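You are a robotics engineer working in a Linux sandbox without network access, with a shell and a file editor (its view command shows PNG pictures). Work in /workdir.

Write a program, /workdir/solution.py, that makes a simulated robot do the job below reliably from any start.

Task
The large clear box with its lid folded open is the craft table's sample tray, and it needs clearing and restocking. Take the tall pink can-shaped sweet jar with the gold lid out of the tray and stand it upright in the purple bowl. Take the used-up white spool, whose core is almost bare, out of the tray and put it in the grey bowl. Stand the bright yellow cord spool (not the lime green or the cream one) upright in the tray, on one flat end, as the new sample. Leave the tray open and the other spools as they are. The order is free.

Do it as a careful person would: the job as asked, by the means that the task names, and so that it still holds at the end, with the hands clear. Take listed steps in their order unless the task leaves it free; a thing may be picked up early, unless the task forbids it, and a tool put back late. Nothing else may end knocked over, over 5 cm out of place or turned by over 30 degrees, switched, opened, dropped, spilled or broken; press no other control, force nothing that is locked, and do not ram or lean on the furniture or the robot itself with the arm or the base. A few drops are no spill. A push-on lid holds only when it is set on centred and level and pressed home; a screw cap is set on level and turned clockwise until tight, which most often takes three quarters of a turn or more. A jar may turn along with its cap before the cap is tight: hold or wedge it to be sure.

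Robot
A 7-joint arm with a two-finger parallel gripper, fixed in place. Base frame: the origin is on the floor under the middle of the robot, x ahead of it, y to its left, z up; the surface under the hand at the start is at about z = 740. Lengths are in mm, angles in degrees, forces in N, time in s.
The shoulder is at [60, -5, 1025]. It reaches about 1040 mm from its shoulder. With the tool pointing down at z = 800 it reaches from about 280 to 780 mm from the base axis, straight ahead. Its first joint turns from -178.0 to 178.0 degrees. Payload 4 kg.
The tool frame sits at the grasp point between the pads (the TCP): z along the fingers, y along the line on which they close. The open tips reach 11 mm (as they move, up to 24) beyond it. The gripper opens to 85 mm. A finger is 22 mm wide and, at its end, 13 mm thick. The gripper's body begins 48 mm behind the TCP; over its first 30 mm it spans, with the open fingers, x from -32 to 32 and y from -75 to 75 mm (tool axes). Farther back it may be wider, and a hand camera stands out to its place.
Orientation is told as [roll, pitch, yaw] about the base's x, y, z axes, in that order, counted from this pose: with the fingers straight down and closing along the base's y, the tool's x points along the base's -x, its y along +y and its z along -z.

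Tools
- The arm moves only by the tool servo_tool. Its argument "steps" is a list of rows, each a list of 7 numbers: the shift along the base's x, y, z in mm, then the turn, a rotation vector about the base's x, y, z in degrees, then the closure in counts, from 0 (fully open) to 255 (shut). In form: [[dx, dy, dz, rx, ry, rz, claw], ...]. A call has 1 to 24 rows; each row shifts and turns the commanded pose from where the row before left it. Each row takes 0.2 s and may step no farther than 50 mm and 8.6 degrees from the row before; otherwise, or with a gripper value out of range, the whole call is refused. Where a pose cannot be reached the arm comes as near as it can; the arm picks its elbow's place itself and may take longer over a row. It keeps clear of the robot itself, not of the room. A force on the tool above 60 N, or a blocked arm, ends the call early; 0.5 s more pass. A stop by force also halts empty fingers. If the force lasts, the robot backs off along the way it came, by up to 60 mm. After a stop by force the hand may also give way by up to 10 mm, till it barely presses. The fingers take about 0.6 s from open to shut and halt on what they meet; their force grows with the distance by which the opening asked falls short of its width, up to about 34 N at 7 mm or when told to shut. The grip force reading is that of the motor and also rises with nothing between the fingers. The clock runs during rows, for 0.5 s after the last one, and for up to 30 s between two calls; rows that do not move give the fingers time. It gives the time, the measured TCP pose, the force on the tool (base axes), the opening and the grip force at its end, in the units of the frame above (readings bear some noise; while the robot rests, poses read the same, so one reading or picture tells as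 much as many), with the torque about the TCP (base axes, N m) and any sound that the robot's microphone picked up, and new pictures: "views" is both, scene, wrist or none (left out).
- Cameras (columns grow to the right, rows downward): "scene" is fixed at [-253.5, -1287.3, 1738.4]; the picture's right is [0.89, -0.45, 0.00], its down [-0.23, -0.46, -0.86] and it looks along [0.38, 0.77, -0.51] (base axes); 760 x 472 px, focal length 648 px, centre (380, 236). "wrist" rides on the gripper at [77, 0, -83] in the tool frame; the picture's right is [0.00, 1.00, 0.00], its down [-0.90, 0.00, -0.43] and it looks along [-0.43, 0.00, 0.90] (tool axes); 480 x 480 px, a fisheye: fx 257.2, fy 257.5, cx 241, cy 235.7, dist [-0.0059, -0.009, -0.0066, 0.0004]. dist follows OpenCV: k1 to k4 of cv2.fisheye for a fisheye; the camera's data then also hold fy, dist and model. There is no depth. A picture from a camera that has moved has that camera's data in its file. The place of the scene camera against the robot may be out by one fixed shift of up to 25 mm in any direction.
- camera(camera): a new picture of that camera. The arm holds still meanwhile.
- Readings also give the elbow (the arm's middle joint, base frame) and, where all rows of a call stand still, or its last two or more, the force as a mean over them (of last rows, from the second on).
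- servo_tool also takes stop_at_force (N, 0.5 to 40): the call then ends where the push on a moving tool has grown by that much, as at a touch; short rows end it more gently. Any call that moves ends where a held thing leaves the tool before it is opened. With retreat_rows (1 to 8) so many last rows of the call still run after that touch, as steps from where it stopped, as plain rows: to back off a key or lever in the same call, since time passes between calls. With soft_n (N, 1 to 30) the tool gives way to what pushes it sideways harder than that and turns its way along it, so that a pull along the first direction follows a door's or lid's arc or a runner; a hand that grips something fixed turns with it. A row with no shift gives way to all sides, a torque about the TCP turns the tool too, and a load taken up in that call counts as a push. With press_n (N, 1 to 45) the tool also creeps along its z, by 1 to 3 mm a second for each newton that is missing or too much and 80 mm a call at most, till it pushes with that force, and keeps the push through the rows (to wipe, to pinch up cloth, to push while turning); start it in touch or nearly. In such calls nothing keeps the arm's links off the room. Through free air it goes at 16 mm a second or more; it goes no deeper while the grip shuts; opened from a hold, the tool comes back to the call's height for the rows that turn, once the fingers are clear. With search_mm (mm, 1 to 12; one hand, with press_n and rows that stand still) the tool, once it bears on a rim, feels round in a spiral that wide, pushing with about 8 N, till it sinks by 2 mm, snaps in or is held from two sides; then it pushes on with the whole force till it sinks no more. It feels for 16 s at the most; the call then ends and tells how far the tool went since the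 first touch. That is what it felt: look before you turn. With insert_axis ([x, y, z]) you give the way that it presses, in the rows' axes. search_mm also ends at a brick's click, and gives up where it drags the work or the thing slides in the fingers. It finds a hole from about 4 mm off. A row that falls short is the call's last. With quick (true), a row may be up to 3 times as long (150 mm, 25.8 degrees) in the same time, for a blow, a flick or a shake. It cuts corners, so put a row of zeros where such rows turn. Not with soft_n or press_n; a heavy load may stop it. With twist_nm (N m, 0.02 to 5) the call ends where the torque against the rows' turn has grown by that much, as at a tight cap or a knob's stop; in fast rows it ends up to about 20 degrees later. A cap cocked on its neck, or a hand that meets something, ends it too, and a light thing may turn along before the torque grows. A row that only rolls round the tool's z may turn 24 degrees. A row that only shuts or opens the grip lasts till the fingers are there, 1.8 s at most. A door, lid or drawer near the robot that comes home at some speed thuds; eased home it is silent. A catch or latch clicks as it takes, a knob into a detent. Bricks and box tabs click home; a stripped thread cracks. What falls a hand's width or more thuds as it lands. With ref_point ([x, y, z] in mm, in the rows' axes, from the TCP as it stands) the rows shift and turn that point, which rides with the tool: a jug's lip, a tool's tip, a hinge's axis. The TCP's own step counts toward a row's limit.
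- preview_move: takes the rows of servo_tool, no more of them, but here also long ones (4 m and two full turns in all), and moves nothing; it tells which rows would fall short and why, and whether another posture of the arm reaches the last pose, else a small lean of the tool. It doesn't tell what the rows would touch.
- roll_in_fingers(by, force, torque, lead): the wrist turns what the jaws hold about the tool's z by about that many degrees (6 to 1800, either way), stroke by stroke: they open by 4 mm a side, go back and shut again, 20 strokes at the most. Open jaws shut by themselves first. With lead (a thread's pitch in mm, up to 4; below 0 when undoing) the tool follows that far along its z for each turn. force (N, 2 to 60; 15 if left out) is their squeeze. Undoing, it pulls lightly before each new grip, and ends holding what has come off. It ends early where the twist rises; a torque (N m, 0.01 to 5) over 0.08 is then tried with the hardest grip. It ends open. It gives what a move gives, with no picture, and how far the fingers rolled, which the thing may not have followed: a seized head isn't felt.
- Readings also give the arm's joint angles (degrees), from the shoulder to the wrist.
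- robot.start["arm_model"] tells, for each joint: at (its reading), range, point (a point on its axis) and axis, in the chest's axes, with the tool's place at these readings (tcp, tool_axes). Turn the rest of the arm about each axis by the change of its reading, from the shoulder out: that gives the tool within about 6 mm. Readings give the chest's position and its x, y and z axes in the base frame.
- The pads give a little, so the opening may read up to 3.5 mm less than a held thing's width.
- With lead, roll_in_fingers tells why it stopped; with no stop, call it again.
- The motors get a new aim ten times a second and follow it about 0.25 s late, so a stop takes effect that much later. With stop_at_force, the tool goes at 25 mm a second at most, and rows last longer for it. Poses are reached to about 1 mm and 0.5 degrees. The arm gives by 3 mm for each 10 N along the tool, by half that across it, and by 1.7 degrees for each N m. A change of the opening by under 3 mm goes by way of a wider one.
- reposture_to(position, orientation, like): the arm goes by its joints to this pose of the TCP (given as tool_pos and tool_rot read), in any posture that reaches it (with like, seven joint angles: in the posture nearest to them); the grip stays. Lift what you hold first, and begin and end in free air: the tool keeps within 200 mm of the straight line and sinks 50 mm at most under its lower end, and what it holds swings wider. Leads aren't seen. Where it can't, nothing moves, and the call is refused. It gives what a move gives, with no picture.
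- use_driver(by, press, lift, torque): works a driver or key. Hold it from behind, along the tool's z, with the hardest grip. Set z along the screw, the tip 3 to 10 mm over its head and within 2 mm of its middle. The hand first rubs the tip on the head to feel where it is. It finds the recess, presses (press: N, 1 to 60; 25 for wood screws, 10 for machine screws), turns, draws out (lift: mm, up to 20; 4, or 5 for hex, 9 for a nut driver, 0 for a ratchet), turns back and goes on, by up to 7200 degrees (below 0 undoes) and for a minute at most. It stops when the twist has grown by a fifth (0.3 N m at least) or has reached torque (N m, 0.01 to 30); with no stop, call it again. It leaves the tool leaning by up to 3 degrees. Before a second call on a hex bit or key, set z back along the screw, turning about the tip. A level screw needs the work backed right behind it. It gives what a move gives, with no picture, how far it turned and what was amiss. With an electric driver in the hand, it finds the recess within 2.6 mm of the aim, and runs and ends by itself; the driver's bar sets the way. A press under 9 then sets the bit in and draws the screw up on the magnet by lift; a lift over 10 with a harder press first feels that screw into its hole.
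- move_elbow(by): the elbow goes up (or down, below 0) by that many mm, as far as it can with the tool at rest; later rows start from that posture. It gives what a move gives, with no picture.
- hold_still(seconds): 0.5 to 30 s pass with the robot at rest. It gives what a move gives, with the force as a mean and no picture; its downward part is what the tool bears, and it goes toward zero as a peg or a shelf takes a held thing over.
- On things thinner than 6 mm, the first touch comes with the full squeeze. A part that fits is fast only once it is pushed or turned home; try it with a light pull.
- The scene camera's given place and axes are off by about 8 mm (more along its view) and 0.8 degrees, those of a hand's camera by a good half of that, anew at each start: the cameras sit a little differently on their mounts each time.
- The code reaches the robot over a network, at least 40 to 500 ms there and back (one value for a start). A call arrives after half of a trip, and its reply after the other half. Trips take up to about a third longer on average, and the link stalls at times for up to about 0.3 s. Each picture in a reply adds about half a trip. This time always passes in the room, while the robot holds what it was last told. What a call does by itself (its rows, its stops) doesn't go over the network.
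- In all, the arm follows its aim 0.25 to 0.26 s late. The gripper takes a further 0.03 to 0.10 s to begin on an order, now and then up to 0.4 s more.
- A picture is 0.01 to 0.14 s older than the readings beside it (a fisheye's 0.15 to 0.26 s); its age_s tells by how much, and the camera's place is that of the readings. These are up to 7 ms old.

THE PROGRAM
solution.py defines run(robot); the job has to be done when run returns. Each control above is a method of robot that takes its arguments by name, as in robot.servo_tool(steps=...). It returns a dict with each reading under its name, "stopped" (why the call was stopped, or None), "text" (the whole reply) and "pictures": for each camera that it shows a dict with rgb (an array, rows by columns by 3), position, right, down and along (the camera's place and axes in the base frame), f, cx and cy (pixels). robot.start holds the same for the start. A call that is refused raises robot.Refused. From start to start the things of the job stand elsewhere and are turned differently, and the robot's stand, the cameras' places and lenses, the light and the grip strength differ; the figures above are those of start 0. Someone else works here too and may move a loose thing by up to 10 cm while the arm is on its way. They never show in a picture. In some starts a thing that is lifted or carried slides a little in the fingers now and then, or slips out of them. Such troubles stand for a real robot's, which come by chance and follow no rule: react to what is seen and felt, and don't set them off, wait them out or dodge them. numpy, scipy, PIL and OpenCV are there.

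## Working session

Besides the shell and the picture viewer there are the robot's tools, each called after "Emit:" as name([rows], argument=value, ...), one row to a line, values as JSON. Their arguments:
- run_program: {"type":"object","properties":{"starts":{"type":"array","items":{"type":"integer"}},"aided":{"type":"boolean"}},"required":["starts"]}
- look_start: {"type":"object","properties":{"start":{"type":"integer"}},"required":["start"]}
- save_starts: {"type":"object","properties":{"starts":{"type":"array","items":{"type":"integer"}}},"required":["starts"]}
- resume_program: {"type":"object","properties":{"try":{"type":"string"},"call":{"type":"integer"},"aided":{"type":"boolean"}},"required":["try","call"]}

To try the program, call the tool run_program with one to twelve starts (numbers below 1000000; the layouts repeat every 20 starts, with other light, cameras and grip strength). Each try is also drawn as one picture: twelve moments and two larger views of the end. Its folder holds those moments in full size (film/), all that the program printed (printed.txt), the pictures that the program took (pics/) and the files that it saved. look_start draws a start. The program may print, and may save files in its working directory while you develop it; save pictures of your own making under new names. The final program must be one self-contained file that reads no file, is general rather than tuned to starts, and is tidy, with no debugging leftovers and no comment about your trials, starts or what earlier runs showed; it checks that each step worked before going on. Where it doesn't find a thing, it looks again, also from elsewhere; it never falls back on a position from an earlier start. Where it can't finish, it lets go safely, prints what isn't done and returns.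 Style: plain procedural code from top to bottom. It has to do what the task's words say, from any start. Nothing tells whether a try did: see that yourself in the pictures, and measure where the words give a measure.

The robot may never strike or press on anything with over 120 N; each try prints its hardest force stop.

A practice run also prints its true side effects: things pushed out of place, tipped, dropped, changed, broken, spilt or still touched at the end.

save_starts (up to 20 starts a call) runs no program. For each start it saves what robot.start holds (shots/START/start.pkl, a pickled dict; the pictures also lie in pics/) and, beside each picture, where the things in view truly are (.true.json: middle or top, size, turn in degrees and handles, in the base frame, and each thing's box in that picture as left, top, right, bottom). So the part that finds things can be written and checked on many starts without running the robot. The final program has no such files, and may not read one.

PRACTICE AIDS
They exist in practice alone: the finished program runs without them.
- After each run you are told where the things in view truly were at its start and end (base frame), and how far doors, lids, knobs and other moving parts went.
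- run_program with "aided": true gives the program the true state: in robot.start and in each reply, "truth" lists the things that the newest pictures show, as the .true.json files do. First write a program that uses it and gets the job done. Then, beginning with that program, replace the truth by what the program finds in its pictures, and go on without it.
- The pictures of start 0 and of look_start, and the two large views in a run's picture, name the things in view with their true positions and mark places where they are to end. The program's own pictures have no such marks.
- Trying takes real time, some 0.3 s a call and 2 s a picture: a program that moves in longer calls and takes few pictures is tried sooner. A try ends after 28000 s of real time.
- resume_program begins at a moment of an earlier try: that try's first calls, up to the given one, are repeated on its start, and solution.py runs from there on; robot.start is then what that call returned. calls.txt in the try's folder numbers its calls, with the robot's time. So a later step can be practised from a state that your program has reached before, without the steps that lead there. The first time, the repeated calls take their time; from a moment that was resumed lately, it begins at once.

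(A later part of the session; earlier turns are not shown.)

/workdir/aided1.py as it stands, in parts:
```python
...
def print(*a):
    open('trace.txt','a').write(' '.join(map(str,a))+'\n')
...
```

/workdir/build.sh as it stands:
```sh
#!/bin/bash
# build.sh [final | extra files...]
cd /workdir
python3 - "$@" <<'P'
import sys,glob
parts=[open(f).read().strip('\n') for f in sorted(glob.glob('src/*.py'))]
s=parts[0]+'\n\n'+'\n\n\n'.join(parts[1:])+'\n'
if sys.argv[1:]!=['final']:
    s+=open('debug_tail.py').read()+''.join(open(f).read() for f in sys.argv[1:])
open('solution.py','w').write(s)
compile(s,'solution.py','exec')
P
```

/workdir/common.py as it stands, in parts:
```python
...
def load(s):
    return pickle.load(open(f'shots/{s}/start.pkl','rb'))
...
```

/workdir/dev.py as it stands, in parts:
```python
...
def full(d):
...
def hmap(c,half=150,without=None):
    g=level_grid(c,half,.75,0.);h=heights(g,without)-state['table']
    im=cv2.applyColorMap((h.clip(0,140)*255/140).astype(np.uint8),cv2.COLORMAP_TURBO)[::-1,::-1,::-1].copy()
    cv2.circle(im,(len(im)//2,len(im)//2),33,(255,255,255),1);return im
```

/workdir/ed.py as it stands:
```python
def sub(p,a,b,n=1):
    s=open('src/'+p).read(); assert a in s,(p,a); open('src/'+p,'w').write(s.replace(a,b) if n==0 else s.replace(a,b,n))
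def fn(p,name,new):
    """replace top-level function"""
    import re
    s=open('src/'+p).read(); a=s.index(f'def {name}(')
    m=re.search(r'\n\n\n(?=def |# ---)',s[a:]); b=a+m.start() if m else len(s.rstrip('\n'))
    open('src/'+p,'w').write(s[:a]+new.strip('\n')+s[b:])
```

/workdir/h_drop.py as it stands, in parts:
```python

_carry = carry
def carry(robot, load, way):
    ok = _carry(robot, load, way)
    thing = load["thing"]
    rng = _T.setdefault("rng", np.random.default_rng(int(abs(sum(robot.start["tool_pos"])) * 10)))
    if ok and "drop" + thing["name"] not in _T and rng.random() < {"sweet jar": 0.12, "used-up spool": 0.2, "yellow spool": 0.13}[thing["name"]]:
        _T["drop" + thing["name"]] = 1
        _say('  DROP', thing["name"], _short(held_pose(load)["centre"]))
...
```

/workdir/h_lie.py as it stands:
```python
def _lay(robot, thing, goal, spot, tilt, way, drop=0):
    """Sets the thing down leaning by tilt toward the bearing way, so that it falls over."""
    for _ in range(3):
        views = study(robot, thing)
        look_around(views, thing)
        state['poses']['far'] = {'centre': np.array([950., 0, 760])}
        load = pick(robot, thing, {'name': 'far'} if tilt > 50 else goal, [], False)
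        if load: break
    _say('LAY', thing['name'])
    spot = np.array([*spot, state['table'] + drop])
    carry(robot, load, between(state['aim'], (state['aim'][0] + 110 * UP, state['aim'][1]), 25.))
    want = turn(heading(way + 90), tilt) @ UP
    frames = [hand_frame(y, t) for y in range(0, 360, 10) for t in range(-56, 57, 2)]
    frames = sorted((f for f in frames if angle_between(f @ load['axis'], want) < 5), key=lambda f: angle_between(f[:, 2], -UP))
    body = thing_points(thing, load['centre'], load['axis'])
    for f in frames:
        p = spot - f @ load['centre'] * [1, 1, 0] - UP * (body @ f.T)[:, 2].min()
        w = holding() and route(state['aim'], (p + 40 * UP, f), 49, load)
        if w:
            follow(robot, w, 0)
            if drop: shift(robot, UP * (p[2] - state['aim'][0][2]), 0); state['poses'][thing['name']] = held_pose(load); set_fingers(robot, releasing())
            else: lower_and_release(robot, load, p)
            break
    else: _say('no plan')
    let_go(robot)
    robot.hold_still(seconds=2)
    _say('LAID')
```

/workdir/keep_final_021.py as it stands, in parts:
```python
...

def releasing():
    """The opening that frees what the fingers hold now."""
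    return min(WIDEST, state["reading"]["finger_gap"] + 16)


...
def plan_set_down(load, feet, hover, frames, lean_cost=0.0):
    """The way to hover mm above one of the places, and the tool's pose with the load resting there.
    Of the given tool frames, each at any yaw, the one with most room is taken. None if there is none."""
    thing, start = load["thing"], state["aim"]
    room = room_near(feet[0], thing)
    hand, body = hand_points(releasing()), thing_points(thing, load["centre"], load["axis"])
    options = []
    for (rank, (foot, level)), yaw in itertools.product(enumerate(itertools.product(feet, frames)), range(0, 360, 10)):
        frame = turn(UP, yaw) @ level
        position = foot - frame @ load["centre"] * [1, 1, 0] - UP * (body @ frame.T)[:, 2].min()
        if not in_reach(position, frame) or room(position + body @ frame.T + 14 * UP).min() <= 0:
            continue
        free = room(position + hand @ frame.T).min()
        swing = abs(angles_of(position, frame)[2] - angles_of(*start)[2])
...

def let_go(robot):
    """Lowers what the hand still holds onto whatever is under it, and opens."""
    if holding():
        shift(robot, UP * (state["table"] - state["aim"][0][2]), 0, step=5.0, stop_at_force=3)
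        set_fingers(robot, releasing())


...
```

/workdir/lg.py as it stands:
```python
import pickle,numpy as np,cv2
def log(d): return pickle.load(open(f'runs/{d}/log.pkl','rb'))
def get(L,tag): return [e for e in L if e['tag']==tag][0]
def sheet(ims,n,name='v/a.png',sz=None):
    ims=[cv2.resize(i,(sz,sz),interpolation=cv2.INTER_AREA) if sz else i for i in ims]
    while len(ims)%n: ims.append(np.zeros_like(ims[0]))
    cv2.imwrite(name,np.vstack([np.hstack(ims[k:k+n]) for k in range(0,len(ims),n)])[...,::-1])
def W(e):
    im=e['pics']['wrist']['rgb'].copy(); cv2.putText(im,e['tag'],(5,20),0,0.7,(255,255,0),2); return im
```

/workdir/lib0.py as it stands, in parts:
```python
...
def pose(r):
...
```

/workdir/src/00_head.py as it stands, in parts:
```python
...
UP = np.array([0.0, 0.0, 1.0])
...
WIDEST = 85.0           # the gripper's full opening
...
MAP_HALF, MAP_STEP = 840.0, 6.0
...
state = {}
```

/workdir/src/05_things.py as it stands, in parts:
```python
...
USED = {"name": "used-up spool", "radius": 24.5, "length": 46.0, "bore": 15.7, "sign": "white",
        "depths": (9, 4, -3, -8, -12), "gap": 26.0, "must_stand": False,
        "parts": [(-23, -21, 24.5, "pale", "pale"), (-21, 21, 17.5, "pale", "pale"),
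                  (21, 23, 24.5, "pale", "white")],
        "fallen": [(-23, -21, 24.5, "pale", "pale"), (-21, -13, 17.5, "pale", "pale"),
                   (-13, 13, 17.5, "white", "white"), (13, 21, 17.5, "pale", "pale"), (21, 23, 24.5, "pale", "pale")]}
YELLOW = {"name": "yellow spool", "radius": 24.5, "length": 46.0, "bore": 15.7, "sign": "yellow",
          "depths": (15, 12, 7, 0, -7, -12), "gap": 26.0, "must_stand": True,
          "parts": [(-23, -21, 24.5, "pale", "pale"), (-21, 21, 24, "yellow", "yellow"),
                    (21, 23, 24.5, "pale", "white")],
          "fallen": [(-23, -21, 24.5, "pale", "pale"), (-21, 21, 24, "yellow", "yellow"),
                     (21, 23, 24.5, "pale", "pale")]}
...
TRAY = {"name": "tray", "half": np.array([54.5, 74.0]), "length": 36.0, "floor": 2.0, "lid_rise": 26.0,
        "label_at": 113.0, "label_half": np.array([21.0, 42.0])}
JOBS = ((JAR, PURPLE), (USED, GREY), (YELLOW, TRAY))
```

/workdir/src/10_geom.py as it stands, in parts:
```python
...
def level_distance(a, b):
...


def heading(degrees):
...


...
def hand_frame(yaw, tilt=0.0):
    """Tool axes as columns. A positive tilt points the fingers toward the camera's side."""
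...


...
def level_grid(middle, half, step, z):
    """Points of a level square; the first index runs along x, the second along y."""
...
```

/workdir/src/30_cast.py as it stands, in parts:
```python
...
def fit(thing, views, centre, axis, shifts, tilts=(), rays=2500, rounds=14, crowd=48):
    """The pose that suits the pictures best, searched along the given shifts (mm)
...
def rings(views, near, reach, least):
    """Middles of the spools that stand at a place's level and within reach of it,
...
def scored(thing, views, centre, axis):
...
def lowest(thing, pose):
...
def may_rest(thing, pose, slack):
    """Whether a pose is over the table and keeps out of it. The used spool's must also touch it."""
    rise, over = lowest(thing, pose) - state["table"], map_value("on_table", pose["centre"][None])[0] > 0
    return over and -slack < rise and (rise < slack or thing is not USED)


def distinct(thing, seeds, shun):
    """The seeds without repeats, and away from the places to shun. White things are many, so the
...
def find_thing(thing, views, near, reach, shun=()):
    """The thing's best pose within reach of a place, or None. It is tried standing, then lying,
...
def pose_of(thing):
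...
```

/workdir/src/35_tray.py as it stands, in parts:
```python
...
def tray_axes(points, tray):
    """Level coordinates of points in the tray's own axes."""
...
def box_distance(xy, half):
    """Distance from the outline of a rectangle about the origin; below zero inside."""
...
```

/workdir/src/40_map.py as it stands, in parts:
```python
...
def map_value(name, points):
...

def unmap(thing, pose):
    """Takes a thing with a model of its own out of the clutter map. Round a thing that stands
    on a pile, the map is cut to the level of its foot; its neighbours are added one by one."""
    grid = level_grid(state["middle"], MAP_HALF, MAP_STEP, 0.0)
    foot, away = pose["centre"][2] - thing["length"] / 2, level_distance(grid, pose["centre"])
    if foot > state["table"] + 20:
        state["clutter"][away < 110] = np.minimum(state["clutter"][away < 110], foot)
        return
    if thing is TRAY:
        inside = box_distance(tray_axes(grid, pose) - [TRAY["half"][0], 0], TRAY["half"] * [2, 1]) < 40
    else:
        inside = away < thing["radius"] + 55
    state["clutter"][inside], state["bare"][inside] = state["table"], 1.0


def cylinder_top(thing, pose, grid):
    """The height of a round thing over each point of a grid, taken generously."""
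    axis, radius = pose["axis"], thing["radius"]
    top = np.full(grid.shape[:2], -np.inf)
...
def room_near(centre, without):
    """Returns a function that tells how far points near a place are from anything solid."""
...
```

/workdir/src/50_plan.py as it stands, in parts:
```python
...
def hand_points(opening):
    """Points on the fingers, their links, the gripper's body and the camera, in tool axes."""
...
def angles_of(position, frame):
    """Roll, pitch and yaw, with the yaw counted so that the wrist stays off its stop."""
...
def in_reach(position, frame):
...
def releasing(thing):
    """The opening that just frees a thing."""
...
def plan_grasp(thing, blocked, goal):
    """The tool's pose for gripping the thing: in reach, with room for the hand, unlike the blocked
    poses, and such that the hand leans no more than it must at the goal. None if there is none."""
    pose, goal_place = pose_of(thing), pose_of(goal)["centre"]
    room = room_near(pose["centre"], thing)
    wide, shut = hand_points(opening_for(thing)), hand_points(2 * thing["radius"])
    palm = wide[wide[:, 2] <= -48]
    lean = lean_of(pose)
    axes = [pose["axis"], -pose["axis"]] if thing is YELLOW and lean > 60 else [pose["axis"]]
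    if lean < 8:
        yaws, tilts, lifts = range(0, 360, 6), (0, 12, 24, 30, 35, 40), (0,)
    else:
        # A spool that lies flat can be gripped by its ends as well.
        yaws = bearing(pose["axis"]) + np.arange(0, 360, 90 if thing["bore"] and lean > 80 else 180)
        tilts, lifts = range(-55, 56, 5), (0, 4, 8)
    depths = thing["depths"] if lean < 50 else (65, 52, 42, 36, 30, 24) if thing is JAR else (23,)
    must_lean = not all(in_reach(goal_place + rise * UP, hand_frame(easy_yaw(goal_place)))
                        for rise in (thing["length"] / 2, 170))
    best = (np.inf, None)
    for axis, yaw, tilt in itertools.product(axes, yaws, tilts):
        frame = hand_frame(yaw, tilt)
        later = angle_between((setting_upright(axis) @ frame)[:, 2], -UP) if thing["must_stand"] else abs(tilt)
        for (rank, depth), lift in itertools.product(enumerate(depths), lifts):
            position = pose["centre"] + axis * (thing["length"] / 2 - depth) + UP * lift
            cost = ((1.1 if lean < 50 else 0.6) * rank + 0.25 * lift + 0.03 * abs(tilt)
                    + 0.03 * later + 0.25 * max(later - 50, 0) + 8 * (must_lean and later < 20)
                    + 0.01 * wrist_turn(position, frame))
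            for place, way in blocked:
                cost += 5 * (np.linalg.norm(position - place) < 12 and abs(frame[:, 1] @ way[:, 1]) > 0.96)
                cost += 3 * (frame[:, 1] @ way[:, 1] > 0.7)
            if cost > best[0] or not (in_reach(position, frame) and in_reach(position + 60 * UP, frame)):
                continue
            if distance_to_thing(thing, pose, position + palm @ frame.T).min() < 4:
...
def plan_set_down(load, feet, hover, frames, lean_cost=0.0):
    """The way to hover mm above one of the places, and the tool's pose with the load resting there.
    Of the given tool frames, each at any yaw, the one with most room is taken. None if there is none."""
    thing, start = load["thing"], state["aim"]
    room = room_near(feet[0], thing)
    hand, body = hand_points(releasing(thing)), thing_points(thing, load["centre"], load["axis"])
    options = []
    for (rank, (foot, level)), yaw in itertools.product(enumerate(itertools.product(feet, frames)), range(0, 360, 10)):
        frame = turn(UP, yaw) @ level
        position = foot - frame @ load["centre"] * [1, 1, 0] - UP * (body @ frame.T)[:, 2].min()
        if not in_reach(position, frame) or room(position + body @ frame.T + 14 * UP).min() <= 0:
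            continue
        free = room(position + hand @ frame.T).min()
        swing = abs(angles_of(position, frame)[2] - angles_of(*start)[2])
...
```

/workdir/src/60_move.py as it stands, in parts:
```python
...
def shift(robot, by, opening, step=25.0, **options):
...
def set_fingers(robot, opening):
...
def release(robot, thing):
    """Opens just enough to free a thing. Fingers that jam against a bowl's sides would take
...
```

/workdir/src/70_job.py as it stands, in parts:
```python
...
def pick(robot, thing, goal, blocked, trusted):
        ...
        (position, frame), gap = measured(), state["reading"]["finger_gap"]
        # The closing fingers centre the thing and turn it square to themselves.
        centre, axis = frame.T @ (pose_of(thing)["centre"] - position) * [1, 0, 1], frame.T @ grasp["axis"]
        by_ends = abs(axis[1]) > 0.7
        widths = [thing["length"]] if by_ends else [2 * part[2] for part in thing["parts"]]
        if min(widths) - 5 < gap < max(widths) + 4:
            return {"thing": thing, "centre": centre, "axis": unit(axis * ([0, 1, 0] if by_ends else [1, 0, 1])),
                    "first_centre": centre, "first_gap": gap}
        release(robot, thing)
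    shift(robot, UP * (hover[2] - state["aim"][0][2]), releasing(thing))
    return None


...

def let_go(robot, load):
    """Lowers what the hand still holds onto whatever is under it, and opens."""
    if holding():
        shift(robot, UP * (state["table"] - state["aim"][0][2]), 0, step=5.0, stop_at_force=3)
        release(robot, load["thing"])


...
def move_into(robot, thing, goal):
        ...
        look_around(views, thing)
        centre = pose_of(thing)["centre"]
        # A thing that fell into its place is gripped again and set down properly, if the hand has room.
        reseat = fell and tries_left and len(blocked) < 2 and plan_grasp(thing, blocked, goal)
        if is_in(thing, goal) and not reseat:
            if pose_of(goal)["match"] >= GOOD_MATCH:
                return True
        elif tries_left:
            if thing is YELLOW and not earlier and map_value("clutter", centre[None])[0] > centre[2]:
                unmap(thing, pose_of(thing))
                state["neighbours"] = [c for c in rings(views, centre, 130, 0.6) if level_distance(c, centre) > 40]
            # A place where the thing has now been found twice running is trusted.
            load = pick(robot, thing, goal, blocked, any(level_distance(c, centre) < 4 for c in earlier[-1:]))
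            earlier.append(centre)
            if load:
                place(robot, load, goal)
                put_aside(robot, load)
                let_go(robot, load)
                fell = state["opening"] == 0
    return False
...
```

View /workdir/v/a.png

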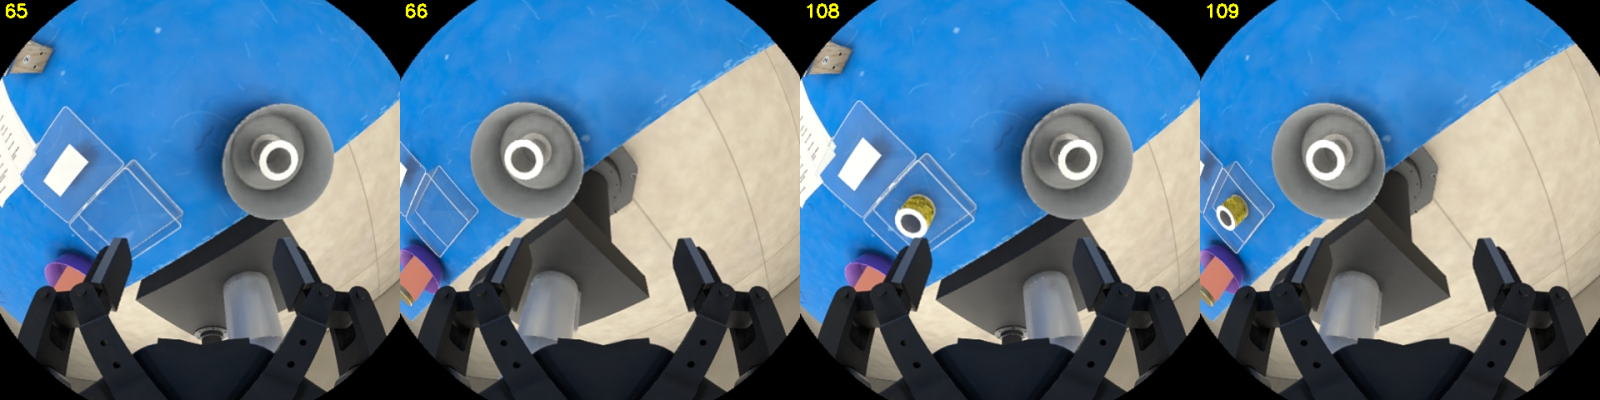

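```bash
cd /workdir && cat > t21.py <<'E'
from dev import *
np.set_printoptions(precision=1,suppress=True)
upto=full('031_start12')
for tag in (66,109,113):
    V=upto(tag);near=np.array([269.,-167,770]);foot=np.append(near[:2],state['table']+25)
    S=distinct(USED,rings(V,foot,170,0.3),());print(tag,find_thing(USED,V,near,170))
    for s in S:
        r=scored(USED,V,*fit(USED,V,s,UP,np.eye(3)[:2]*11,rays=1200,rounds=8));print('   ',s,r['centre'],round(r['match'],2),map_value('on_table',s[None]))
E
python3 t21.py; sed -n 60,117p src/30_cast.py
```

```text
66 {'centre': array([ 269.6, -166.9,  770.2]), 'axis': array([0., 0., 1.]), 'match': np.float64(0.9135474586521397)}
    [ 269.5 -166.5  768.4] [ 269.3 -166.9  768.4] 0.9 [1.]
    [ 182.5 -118.5  768.4] [ 206.  -132.3  768.4] -0.03 [0.]
    [ 302.5 -193.5  768.4] [ 300.9 -192.5  768.4] 0.07 [1.]
109 {'centre': array([ 269.4, -167. ,  770.1]), 'axis': array([0., 0., 1.]), 'match': np.float64(0.9214516356682863)}
    [ 269.5 -166.5  768.4] [ 269.2 -166.8  768.4] 0.91 [1.]
    [ 182.5 -118.5  768.4] [ 205.1 -132.2  768.4] -0.01 [0.]
    [ 302.5 -193.5  768.4] [ 301.  -193.   768.4] 0.1 [1.]
    [188.5 -66.  768.4] [188.3 -95.7 768.4] -0.28 [0.]
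    [226.  -85.5 768.4] [ 222.4 -109.4  768.4] -0.01 [1.]
113 None
    [ 269.5 -166.5  768.4] [ 269.4 -166.7  768.4] 0.91 [1.]
    [ 182.5 -118.5  768.4] [ 205.7 -132.2  768.4] -0.04 [0.]
    [187.  -67.5 768.4] [187.7 -97.3 768.4] 0.95 [0.]
    size = np.hypot(thing["radius"], thing["length"] / 2) + HALO + slack
    cone = np.arcsin(min(size / np.linalg.norm(sight), 0.9))
    k = np.arange(count) + 0.5
    off, around = cone * np.sqrt(k / count), k * 2.399963
    u, v = across(unit(sight))
    rays = (np.cos(off)[:, None] * unit(sight)
            + np.sin(off)[:, None] * (np.cos(around)[:, None] * u + np.sin(around)[:, None] * v))
    cols, rows = project(view, place + 300 * rays)
    seen, backed = sample(view["seen"], cols, rows), against_table(view, place + 300 * rays)
    if "floor" in thing:
        seen *= backed * (1 - sample(view["cover"], cols, rows))
    colour = {name: sample(view[name], cols, rows) for name in {thing["sign"], *face_layers(thing)}}
    beside = colour[thing["sign"]] * (backed if thing["sign"] == "white" else 1)
    table = [0 * seen, 0.3 * (1 - 2 * beside)] + [2 * colour[name] - 1 for name in face_layers(thing)]
    return place, rays.astype(np.float32), np.array(table) * seen, seen


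def overlap(thing, proofs, centres, axes):
    """The share of rays that speak for each pose, less the share that speak against it."""
    total = np.zeros(len(centres))
    for place, rays, table, _ in proofs:
        columns, batch = np.arange(len(rays)), max(1, 40000 // len(rays))
        for i in range(0, len(centres), batch):
            label = cast(thing, place, rays, centres[i:i + batch], axes[i:i + batch])
            total[i:i + batch] += table[label, columns].mean(1)
    return total


def match(thing, views, centre, axis):
    """How well a pose suits the pictures, from -1 to 1; the worst kind of face counts most."""
    thing = as_lit(thing, axis)
    names = np.array(["", "halo"] + face_layers(thing))
    agree, area = np.zeros(len(names)), np.zeros(len(names))
    whole = 1e-6
    for view in views:
        place, rays, table, seen = evidence(thing, view, centre, 0, 3000)
        label = cast(thing, place, rays, centre[None], axis[None])[0]
        agree += np.bincount(label, table[label, np.arange(len(rays))], len(names))
        area += np.bincount(label, seen, len(names))
        whole += (label > 1).sum()
    if area[2:].sum() < 0.2 * whole:
        return -1.0
    agree[1] /= 0.3
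    means = [agree[names == n].sum() / area[names == n].sum()
             for n in sorted(set(names[1:])) if area[names == n].sum() > 0.06 * area[2:].sum()]
    return 0.5 * (min(means) + np.mean(means))


def fit(thing, views, centre, axis, shifts, tilts=(), rays=2500, rounds=14, crowd=48):
    """The pose that suits the pictures best, searched along the given shifts (mm)
    and tilts (rotation vectors, degrees) by drawing poses about the best so far."""
    thing, shifts, tilts = as_lit(thing, axis), np.reshape(shifts, (-1, 3)), np.reshape(tilts, (-1, 3))
    slack = 1.5 * np.linalg.norm(shifts, axis=1).max()
    proofs = [evidence(thing, view, centre, slack, rays) for view in views]
    size = len(shifts) + len(tilts)
    mean, spread = np.zeros(size), np.eye(size)
    draw = np.random.default_rng(0)
```

```bash
cd /workdir && cat > t22.py <<'E'
from dev import *
np.set_printoptions(precision=1,suppress=True)
upto=full('031_start16')
L=log('031_start16')
T=open('runs/031_start16/trace.txt').read().splitlines()
tags=[int(l[1:].split('P')[0]) for l in T if l.startswith('#') and 'P ' in l[:6] and ',36,-16' in l][:2]
V=upto(tags[1]);c=pose_of(YELLOW)['centre'];unmap(YELLOW,pose_of(YELLOW))
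state["neighbours"]=[k for k in rings(V,c,130,0.6) if level_distance(k,c)>40];print(c,state['neighbours'])
V=upto(72);y=pose_of(YELLOW)['centre']
sheet([W(get(L,'71'))[40:340,90:390],W(get(L,'72'))[40:340,90:390],hmap(y,150,YELLOW)],3,sz=450)
E
python3 t22.py
```

```text
[880. 164. 812.] [array([931., 122., 812.]), array([934. , 186.5, 812. ]), array([979. , 213.5, 812. ])]
```

View /workdir/v/a.png

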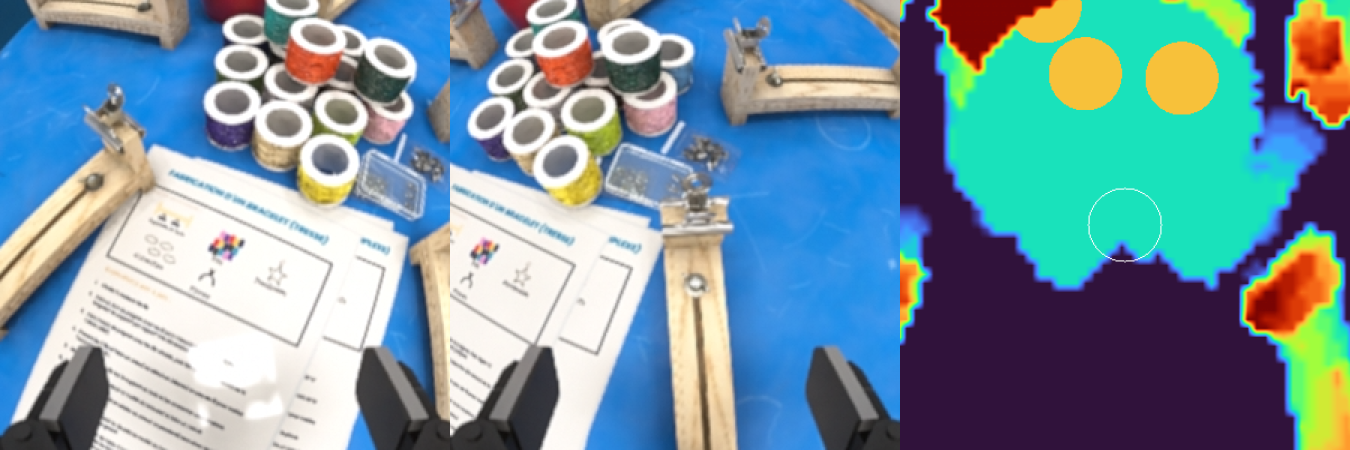

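```bash
cd /workdir && python3 - <<'E'
from ed import *
fn('30_cast.py','best_of','''def is_on_table(pose):
    return map_value("on_table", pose["centre"][None])[0] > 0


def best_of(poses):
    """The pose that matches best; one beyond the table's edge only if there is no other."""
    return max(poses, key=lambda pose: (is_on_table(pose), pose["match"]), default=None)
''')
sub('30_cast.py','''    rise, over = lowest(thing, pose) - state["table"], map_value("on_table", pose["centre"][None])[0] > 0
    return over and -slack''','''    rise = lowest(thing, pose) - state["table"]
    return is_on_table(pose) and -slack''')
fn('50_plan.py','releasing','''def releasing():
    """The opening that just frees what the fingers hold."""
    return min(state["reading"]["finger_gap"] + 10, WIDEST)
''')
sub('50_plan.py','hand_points(releasing(thing))','hand_points(releasing())')
fn('60_move.py','release','''def release(robot):
    """Opens just enough to free a thing. Fingers that jam against a bowl's sides would take
    the bowl along, so they then shut again and open a little higher up."""
    opening = releasing()
    set_fingers(robot, opening)
    for _ in range(3):
        if state["reading"]["finger_gap"] > opening - 0.9:
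            return
        set_fingers(robot, 0)
        shift(robot, 7 * UP, 0)
        set_fingers(robot, opening)
''')
sub('70_job.py','release(robot, thing)','release(robot)',0)
sub('70_job.py','release(robot, load["thing"])','release(robot)')
sub('70_job.py','def let_go(robot, load):','def let_go(robot):')
sub('70_job.py','let_go(robot, load)','let_go(robot)')
sub('70_job.py','shift(robot, UP * (hover[2] - state["aim"][0][2]), releasing(thing))','shift(robot, UP * (hover[2] - state["aim"][0][2]), min(state["opening"], 2 * thing["radius"] + 9))')
fn('40_map.py','unmap','''def unmap(thing, pose):
    """Takes a thing with a model of its own out of the clutter map."""
    grid = level_grid(state["middle"], MAP_HALF, MAP_STEP, 0.0)
    if thing is TRAY:
        inside = box_distance(tray_axes(grid, pose) - [TRAY["half"][0], 0], TRAY["half"] * [2, 1]) < 40
    else:
        inside = level_distance(grid, pose["centre"]) < thing["radius"] + 55
    state["clutter"][inside], state["bare"][inside] = state["table"], 1.0


def map_pile(views, centre, reach, ceiling):
    """Maps the spools one by one that stand round a spool on or by the pile. Within reach of it the
    clutter map is cut down to about its foot, apart from what rises above the ceiling."""
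    clutter, grid = state["clutter"], level_grid(state["middle"], MAP_HALF, MAP_STEP, 0.0)
    near = (level_distance(grid, centre) < reach) & (clutter < ceiling)
    clutter[near] = np.minimum(clutter[near], max(centre[2] - YELLOW["length"] / 2, state["table"] + 18))
    state["neighbours"] += [other for other in rings(views, centre, 130, 0.6) if level_distance(other, centre) > 40]
''')
sub('70_job.py','''            if thing is YELLOW and not earlier and map_value("clutter", centre[None])[0] > centre[2]:
                unmap(thing, pose_of(thing))
                state["neighbours"] = [c for c in rings(views, centre, 130, 0.6) if level_distance(c, centre) > 40]
''','''            if thing is YELLOW and map_value("clutter", centre[None])[0] > centre[2]:
                map_pile(views, centre, *((70, centre[2] + 35) if earlier else (110, np.inf)))
''')
E
grep -n "releas\|let_go" src/*.py; awk 'length>120' src/*.py; cat > t22.py <<'E'
from dev import *
np.set_printoptions(precision=1,suppress=True)
upto=full('031_start16')
L=log('031_start16')
T=open('runs/031_start16/trace.txt').read().splitlines()
tags=[int(l[1:].split('P')[0]) for l in T if l.startswith('#') and 'P ' in l[:6] and ',36,-16' in l][:2]
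V=upto(tags[1]);c=pose_of(YELLOW)['centre'];map_pile(V,c,110,np.inf)
V=upto(72);y=pose_of(YELLOW)['centre'];map_pile(V,y,70,y[2]+35);print(state['neighbours'])
g=plan_grasp(YELLOW,[],TRAY);print(g and (g['pose'][0],angles_of(*g['pose'])))
sheet([hmap(y,150,YELLOW)],1,sz=400)
E
python3 t22.py; python3 t21.py | grep -v "^   "
```

```text
src/50_plan.py:113:def releasing():
src/50_plan.py:175:    hand, body = hand_points(releasing()), thing_points(thing, load["centre"], load["axis"])
src/60_move.py:43:def release(robot):
src/60_move.py:46:    opening = releasing()
src/70_job.py:129:        release(robot)
src/70_job.py:206:def lower_and_release(robot, load, rest, rim=40.0):
src/70_job.py:213:        release(robot)
src/70_job.py:259:                lower_and_release(robot, load, plan["rest"][0], min(goal["length"] - goal["floor"], 40.0))
src/70_job.py:287:                lower_and_release(robot, load, plan["rest"][0])
src/70_job.py:293:def let_go(robot):
src/70_job.py:297:        release(robot)
src/70_job.py:335:                let_go(robot)
[array([931., 122., 812.]), array([934. , 186.5, 812. ]), array([979. , 213.5, 812. ]), array([872. , 248.5, 769. ]), array([858.5, 202. , 769. ]), array([885.5, 152.5, 769. ]), array([924.5, 250. , 769. ])]
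None
66 {'centre': array([ 269.6, -166.9,  770.2]), 'axis': array([0., 0., 1.]), 'match': np.float64(0.9135474586521397)}
109 {'centre': array([ 269.4, -167. ,  770.1]), 'axis': array([0., 0., 1.]), 'match': np.float64(0.9214516356682863)}
113 {'centre': array([ 269.5, -167.1,  770. ]), 'axis': array([0., 0., 1.]), 'match': np.float64(0.9164621117386524)}
```

View /workdir/v/a.png

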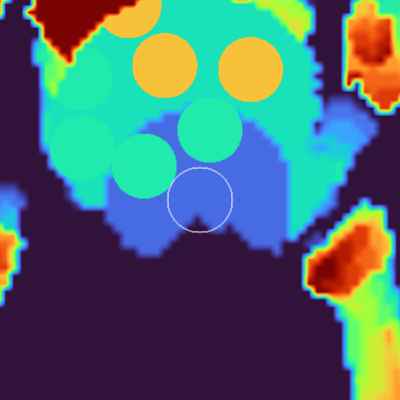

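```bash
cd /workdir && cat >> t22.py <<'E'
room=room_near(y,YELLOW);H=np.concatenate([hand_points(65),hand_points(49)]);R=[]
for yaw in range(150,240,6):
  for tilt in (12,24,30,35,40):
    for depth in (15,7,0,-7,-12):
        f=hand_frame(yaw,tilt);p=y+UP*(23-depth);r=room(p+H@f.T);i=r.argmin()
        R.append((round(r[i],1),yaw,tilt,depth,in_reach(p,f) and in_reach(p+60*UP,f),H[i],p+f@H[i]))
for r in sorted(R,key=lambda r:-r[0])[:3]+sorted([r for r in R if r[4]],key=lambda r:-r[0])[:6]: print(r)
E
python3 t22.py | tail -9
```

```text
(np.float64(2.5), 210, 12, 0, False, array([11. , 33.2, 21.6]), array([862.8, 138.9, 773.2]))
(np.float64(2.5), 210, 12, -7, False, array([11. , 33.2, 21.6]), array([862.8, 138.9, 780.2]))
(np.float64(2.5), 210, 12, -12, False, array([11. , 33.2, 21.6]), array([862.8, 138.9, 785.2]))
(np.float64(-0.8), 204, 40, -12, np.True_, array([  6.6, -28.8,  21.6]), array([838.6, 194. , 791.7]))
(np.float64(-1.5), 204, 30, -12, np.True_, array([  6.6, -24.5,  21.6]), array([838.1, 189.1, 788.6]))
(np.float64(-1.9), 204, 35, -12, np.True_, array([  6.6, -33.2,  21.6]), array([835.7, 197.5, 790.1]))
(np.float64(-3.1), 198, 40, -12, np.True_, array([  2.2, -28.8,  21.6]), array([838.9, 192.2, 788.9]))
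(np.float64(-3.2), 204, 24, -12, np.True_, array([ 11. , -28.8,  21.6]), array([838.5, 194. , 788.8]))
(np.float64(-3.5), 198, 30, -12, np.True_, array([  2.2, -33.2,  21.6]), array([834.8, 195.5, 786.4]))
```

```bash
cd /workdir && cat > t23.py <<'E'
from dev import *
np.set_printoptions(precision=0,suppress=True)
for d in ('031_start10','031_start12','031_start13','031_start14','031_start16','031_start17'):
    upto=full(d);T=open(f'runs/{d}/trace.txt').read().splitlines();out=[]
    for th,go in JOBS:
        k=[i for i,l in enumerate(T) if l.startswith('  plan_grasp '+th['name'].split()[0])][0]
        tag=[int(l[1:].split('P')[0]) for l in T[:k] if l.startswith('#') and 'P ' in l[:6]][-1]
        V=upto(tag)
        if th is YELLOW: map_pile(V,pose_of(th)['centre'],110,np.inf)
        g=plan_grasp(th,[],go);out.append(g and f"{g['pose'][0]-pose_of(th)['centre']}{angles_of(*g['pose'])[1:]}")
    print(d,*out)
E
python3 t23.py; python3 - <<'E'
from ed import *
sub('50_plan.py','yaws, tilts, lifts = range(0, 360, 6), (0, 12, 24, 30, 35, 40), (0,)','yaws, tilts, offsets = range(0, 360, 6), (0, 12, 24, 30, 35, 40), (0, 7) if thing is YELLOW else (0,)')
sub('50_plan.py','tilts, lifts = range(-55, 56, 5), (0, 4, 8)','tilts, offsets = range(-55, 56, 5), (0, 4, 8)')
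sub('50_plan.py','''        for (rank, depth), lift in itertools.product(enumerate(depths), lifts):
            position = pose["centre"] + axis * (thing["length"] / 2 - depth) + UP * lift
            cost = ((1.1 if lean < 50 else 0.6) * rank + 0.25 * lift + 0.03 * abs(tilt)''','''        for (rank, depth), offset in itertools.product(enumerate(depths), offsets):
            # To gain room the grip may be a little short of a standing thing's axis, or above that of any other.
            position = pose["centre"] + axis * (thing["length"] / 2 - depth)
            position += offset * (heading(yaw) if lean < 8 else UP)
            cost = ((1.1 if lean < 50 else 0.6) * rank + 0.25 * offset + 0.03 * abs(tilt)''')
E
python3 t23.py; python3 t22.py | sed -n 2p;  awk 'length>120' src/*.py
```

```text
031_start10 [ 0.  0. 25.][  0. 210.] [ 0.  0. 14.][  0. 258.] [0. 0. 8.][ 30. 180.]
031_start12 [ 0.  0. 25.][  0. 198.] [ 0.  0. 14.][  0. 252.] [0. 0. 8.][ 30. 180.]
031_start13 [ 0.  0. 25.][  0. 192.] [ 0.  0. 14.][ 0. 90.] [0. 0. 8.][ 24. 180.]
031_start14 [ 0.  0. 25.][  0. 198.] [ 0.  0. 14.][  0. 270.] [0. 0. 8.][ 30. 180.]
031_start16 [ 0.  0. 25.][  0. 198.] [ 0.  0. 14.][  0. 258.] [0. 0. 8.][ 30. 180.]
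031_start17 [ 0.  0. 25.][  0. 198.] [ 0.  0. 14.][  0. 258.] [0. 0. 8.][ 30. 180.]
031_start10 [ 0.  0. 25.][  0. 210.] [ 0.  0. 14.][  0. 258.] [0. 0. 8.][ 30. 180.]
031_start12 [ 0.  0. 25.][  0. 198.] [ 0.  0. 14.][  0. 252.] [0. 0. 8.][ 30. 180.]
031_start13 [ 0.  0. 25.][  0. 192.] [ 0.  0. 14.][ 0. 90.] [0. 0. 8.][ 24. 180.]
031_start14 [ 0.  0. 25.][  0. 198.] [ 0.  0. 14.][  0. 270.] [0. 0. 8.][ 30. 180.]
031_start16 [ 0.  0. 25.][  0. 198.] [ 0.  0. 14.][  0. 258.] [0. 0. 8.][ 30. 180.]
031_start17 [ 0.  0. 25.][  0. 198.] [ 0.  0. 14.][  0. 258.] [0. 0. 8.][ 30. 180.]
(array([826.6, 157.2, 792. ]), array([  0.,  24., 204.]))
```

```bash
cd /workdir && ./build.sh h_drop.py
```

```text
(no output)
```

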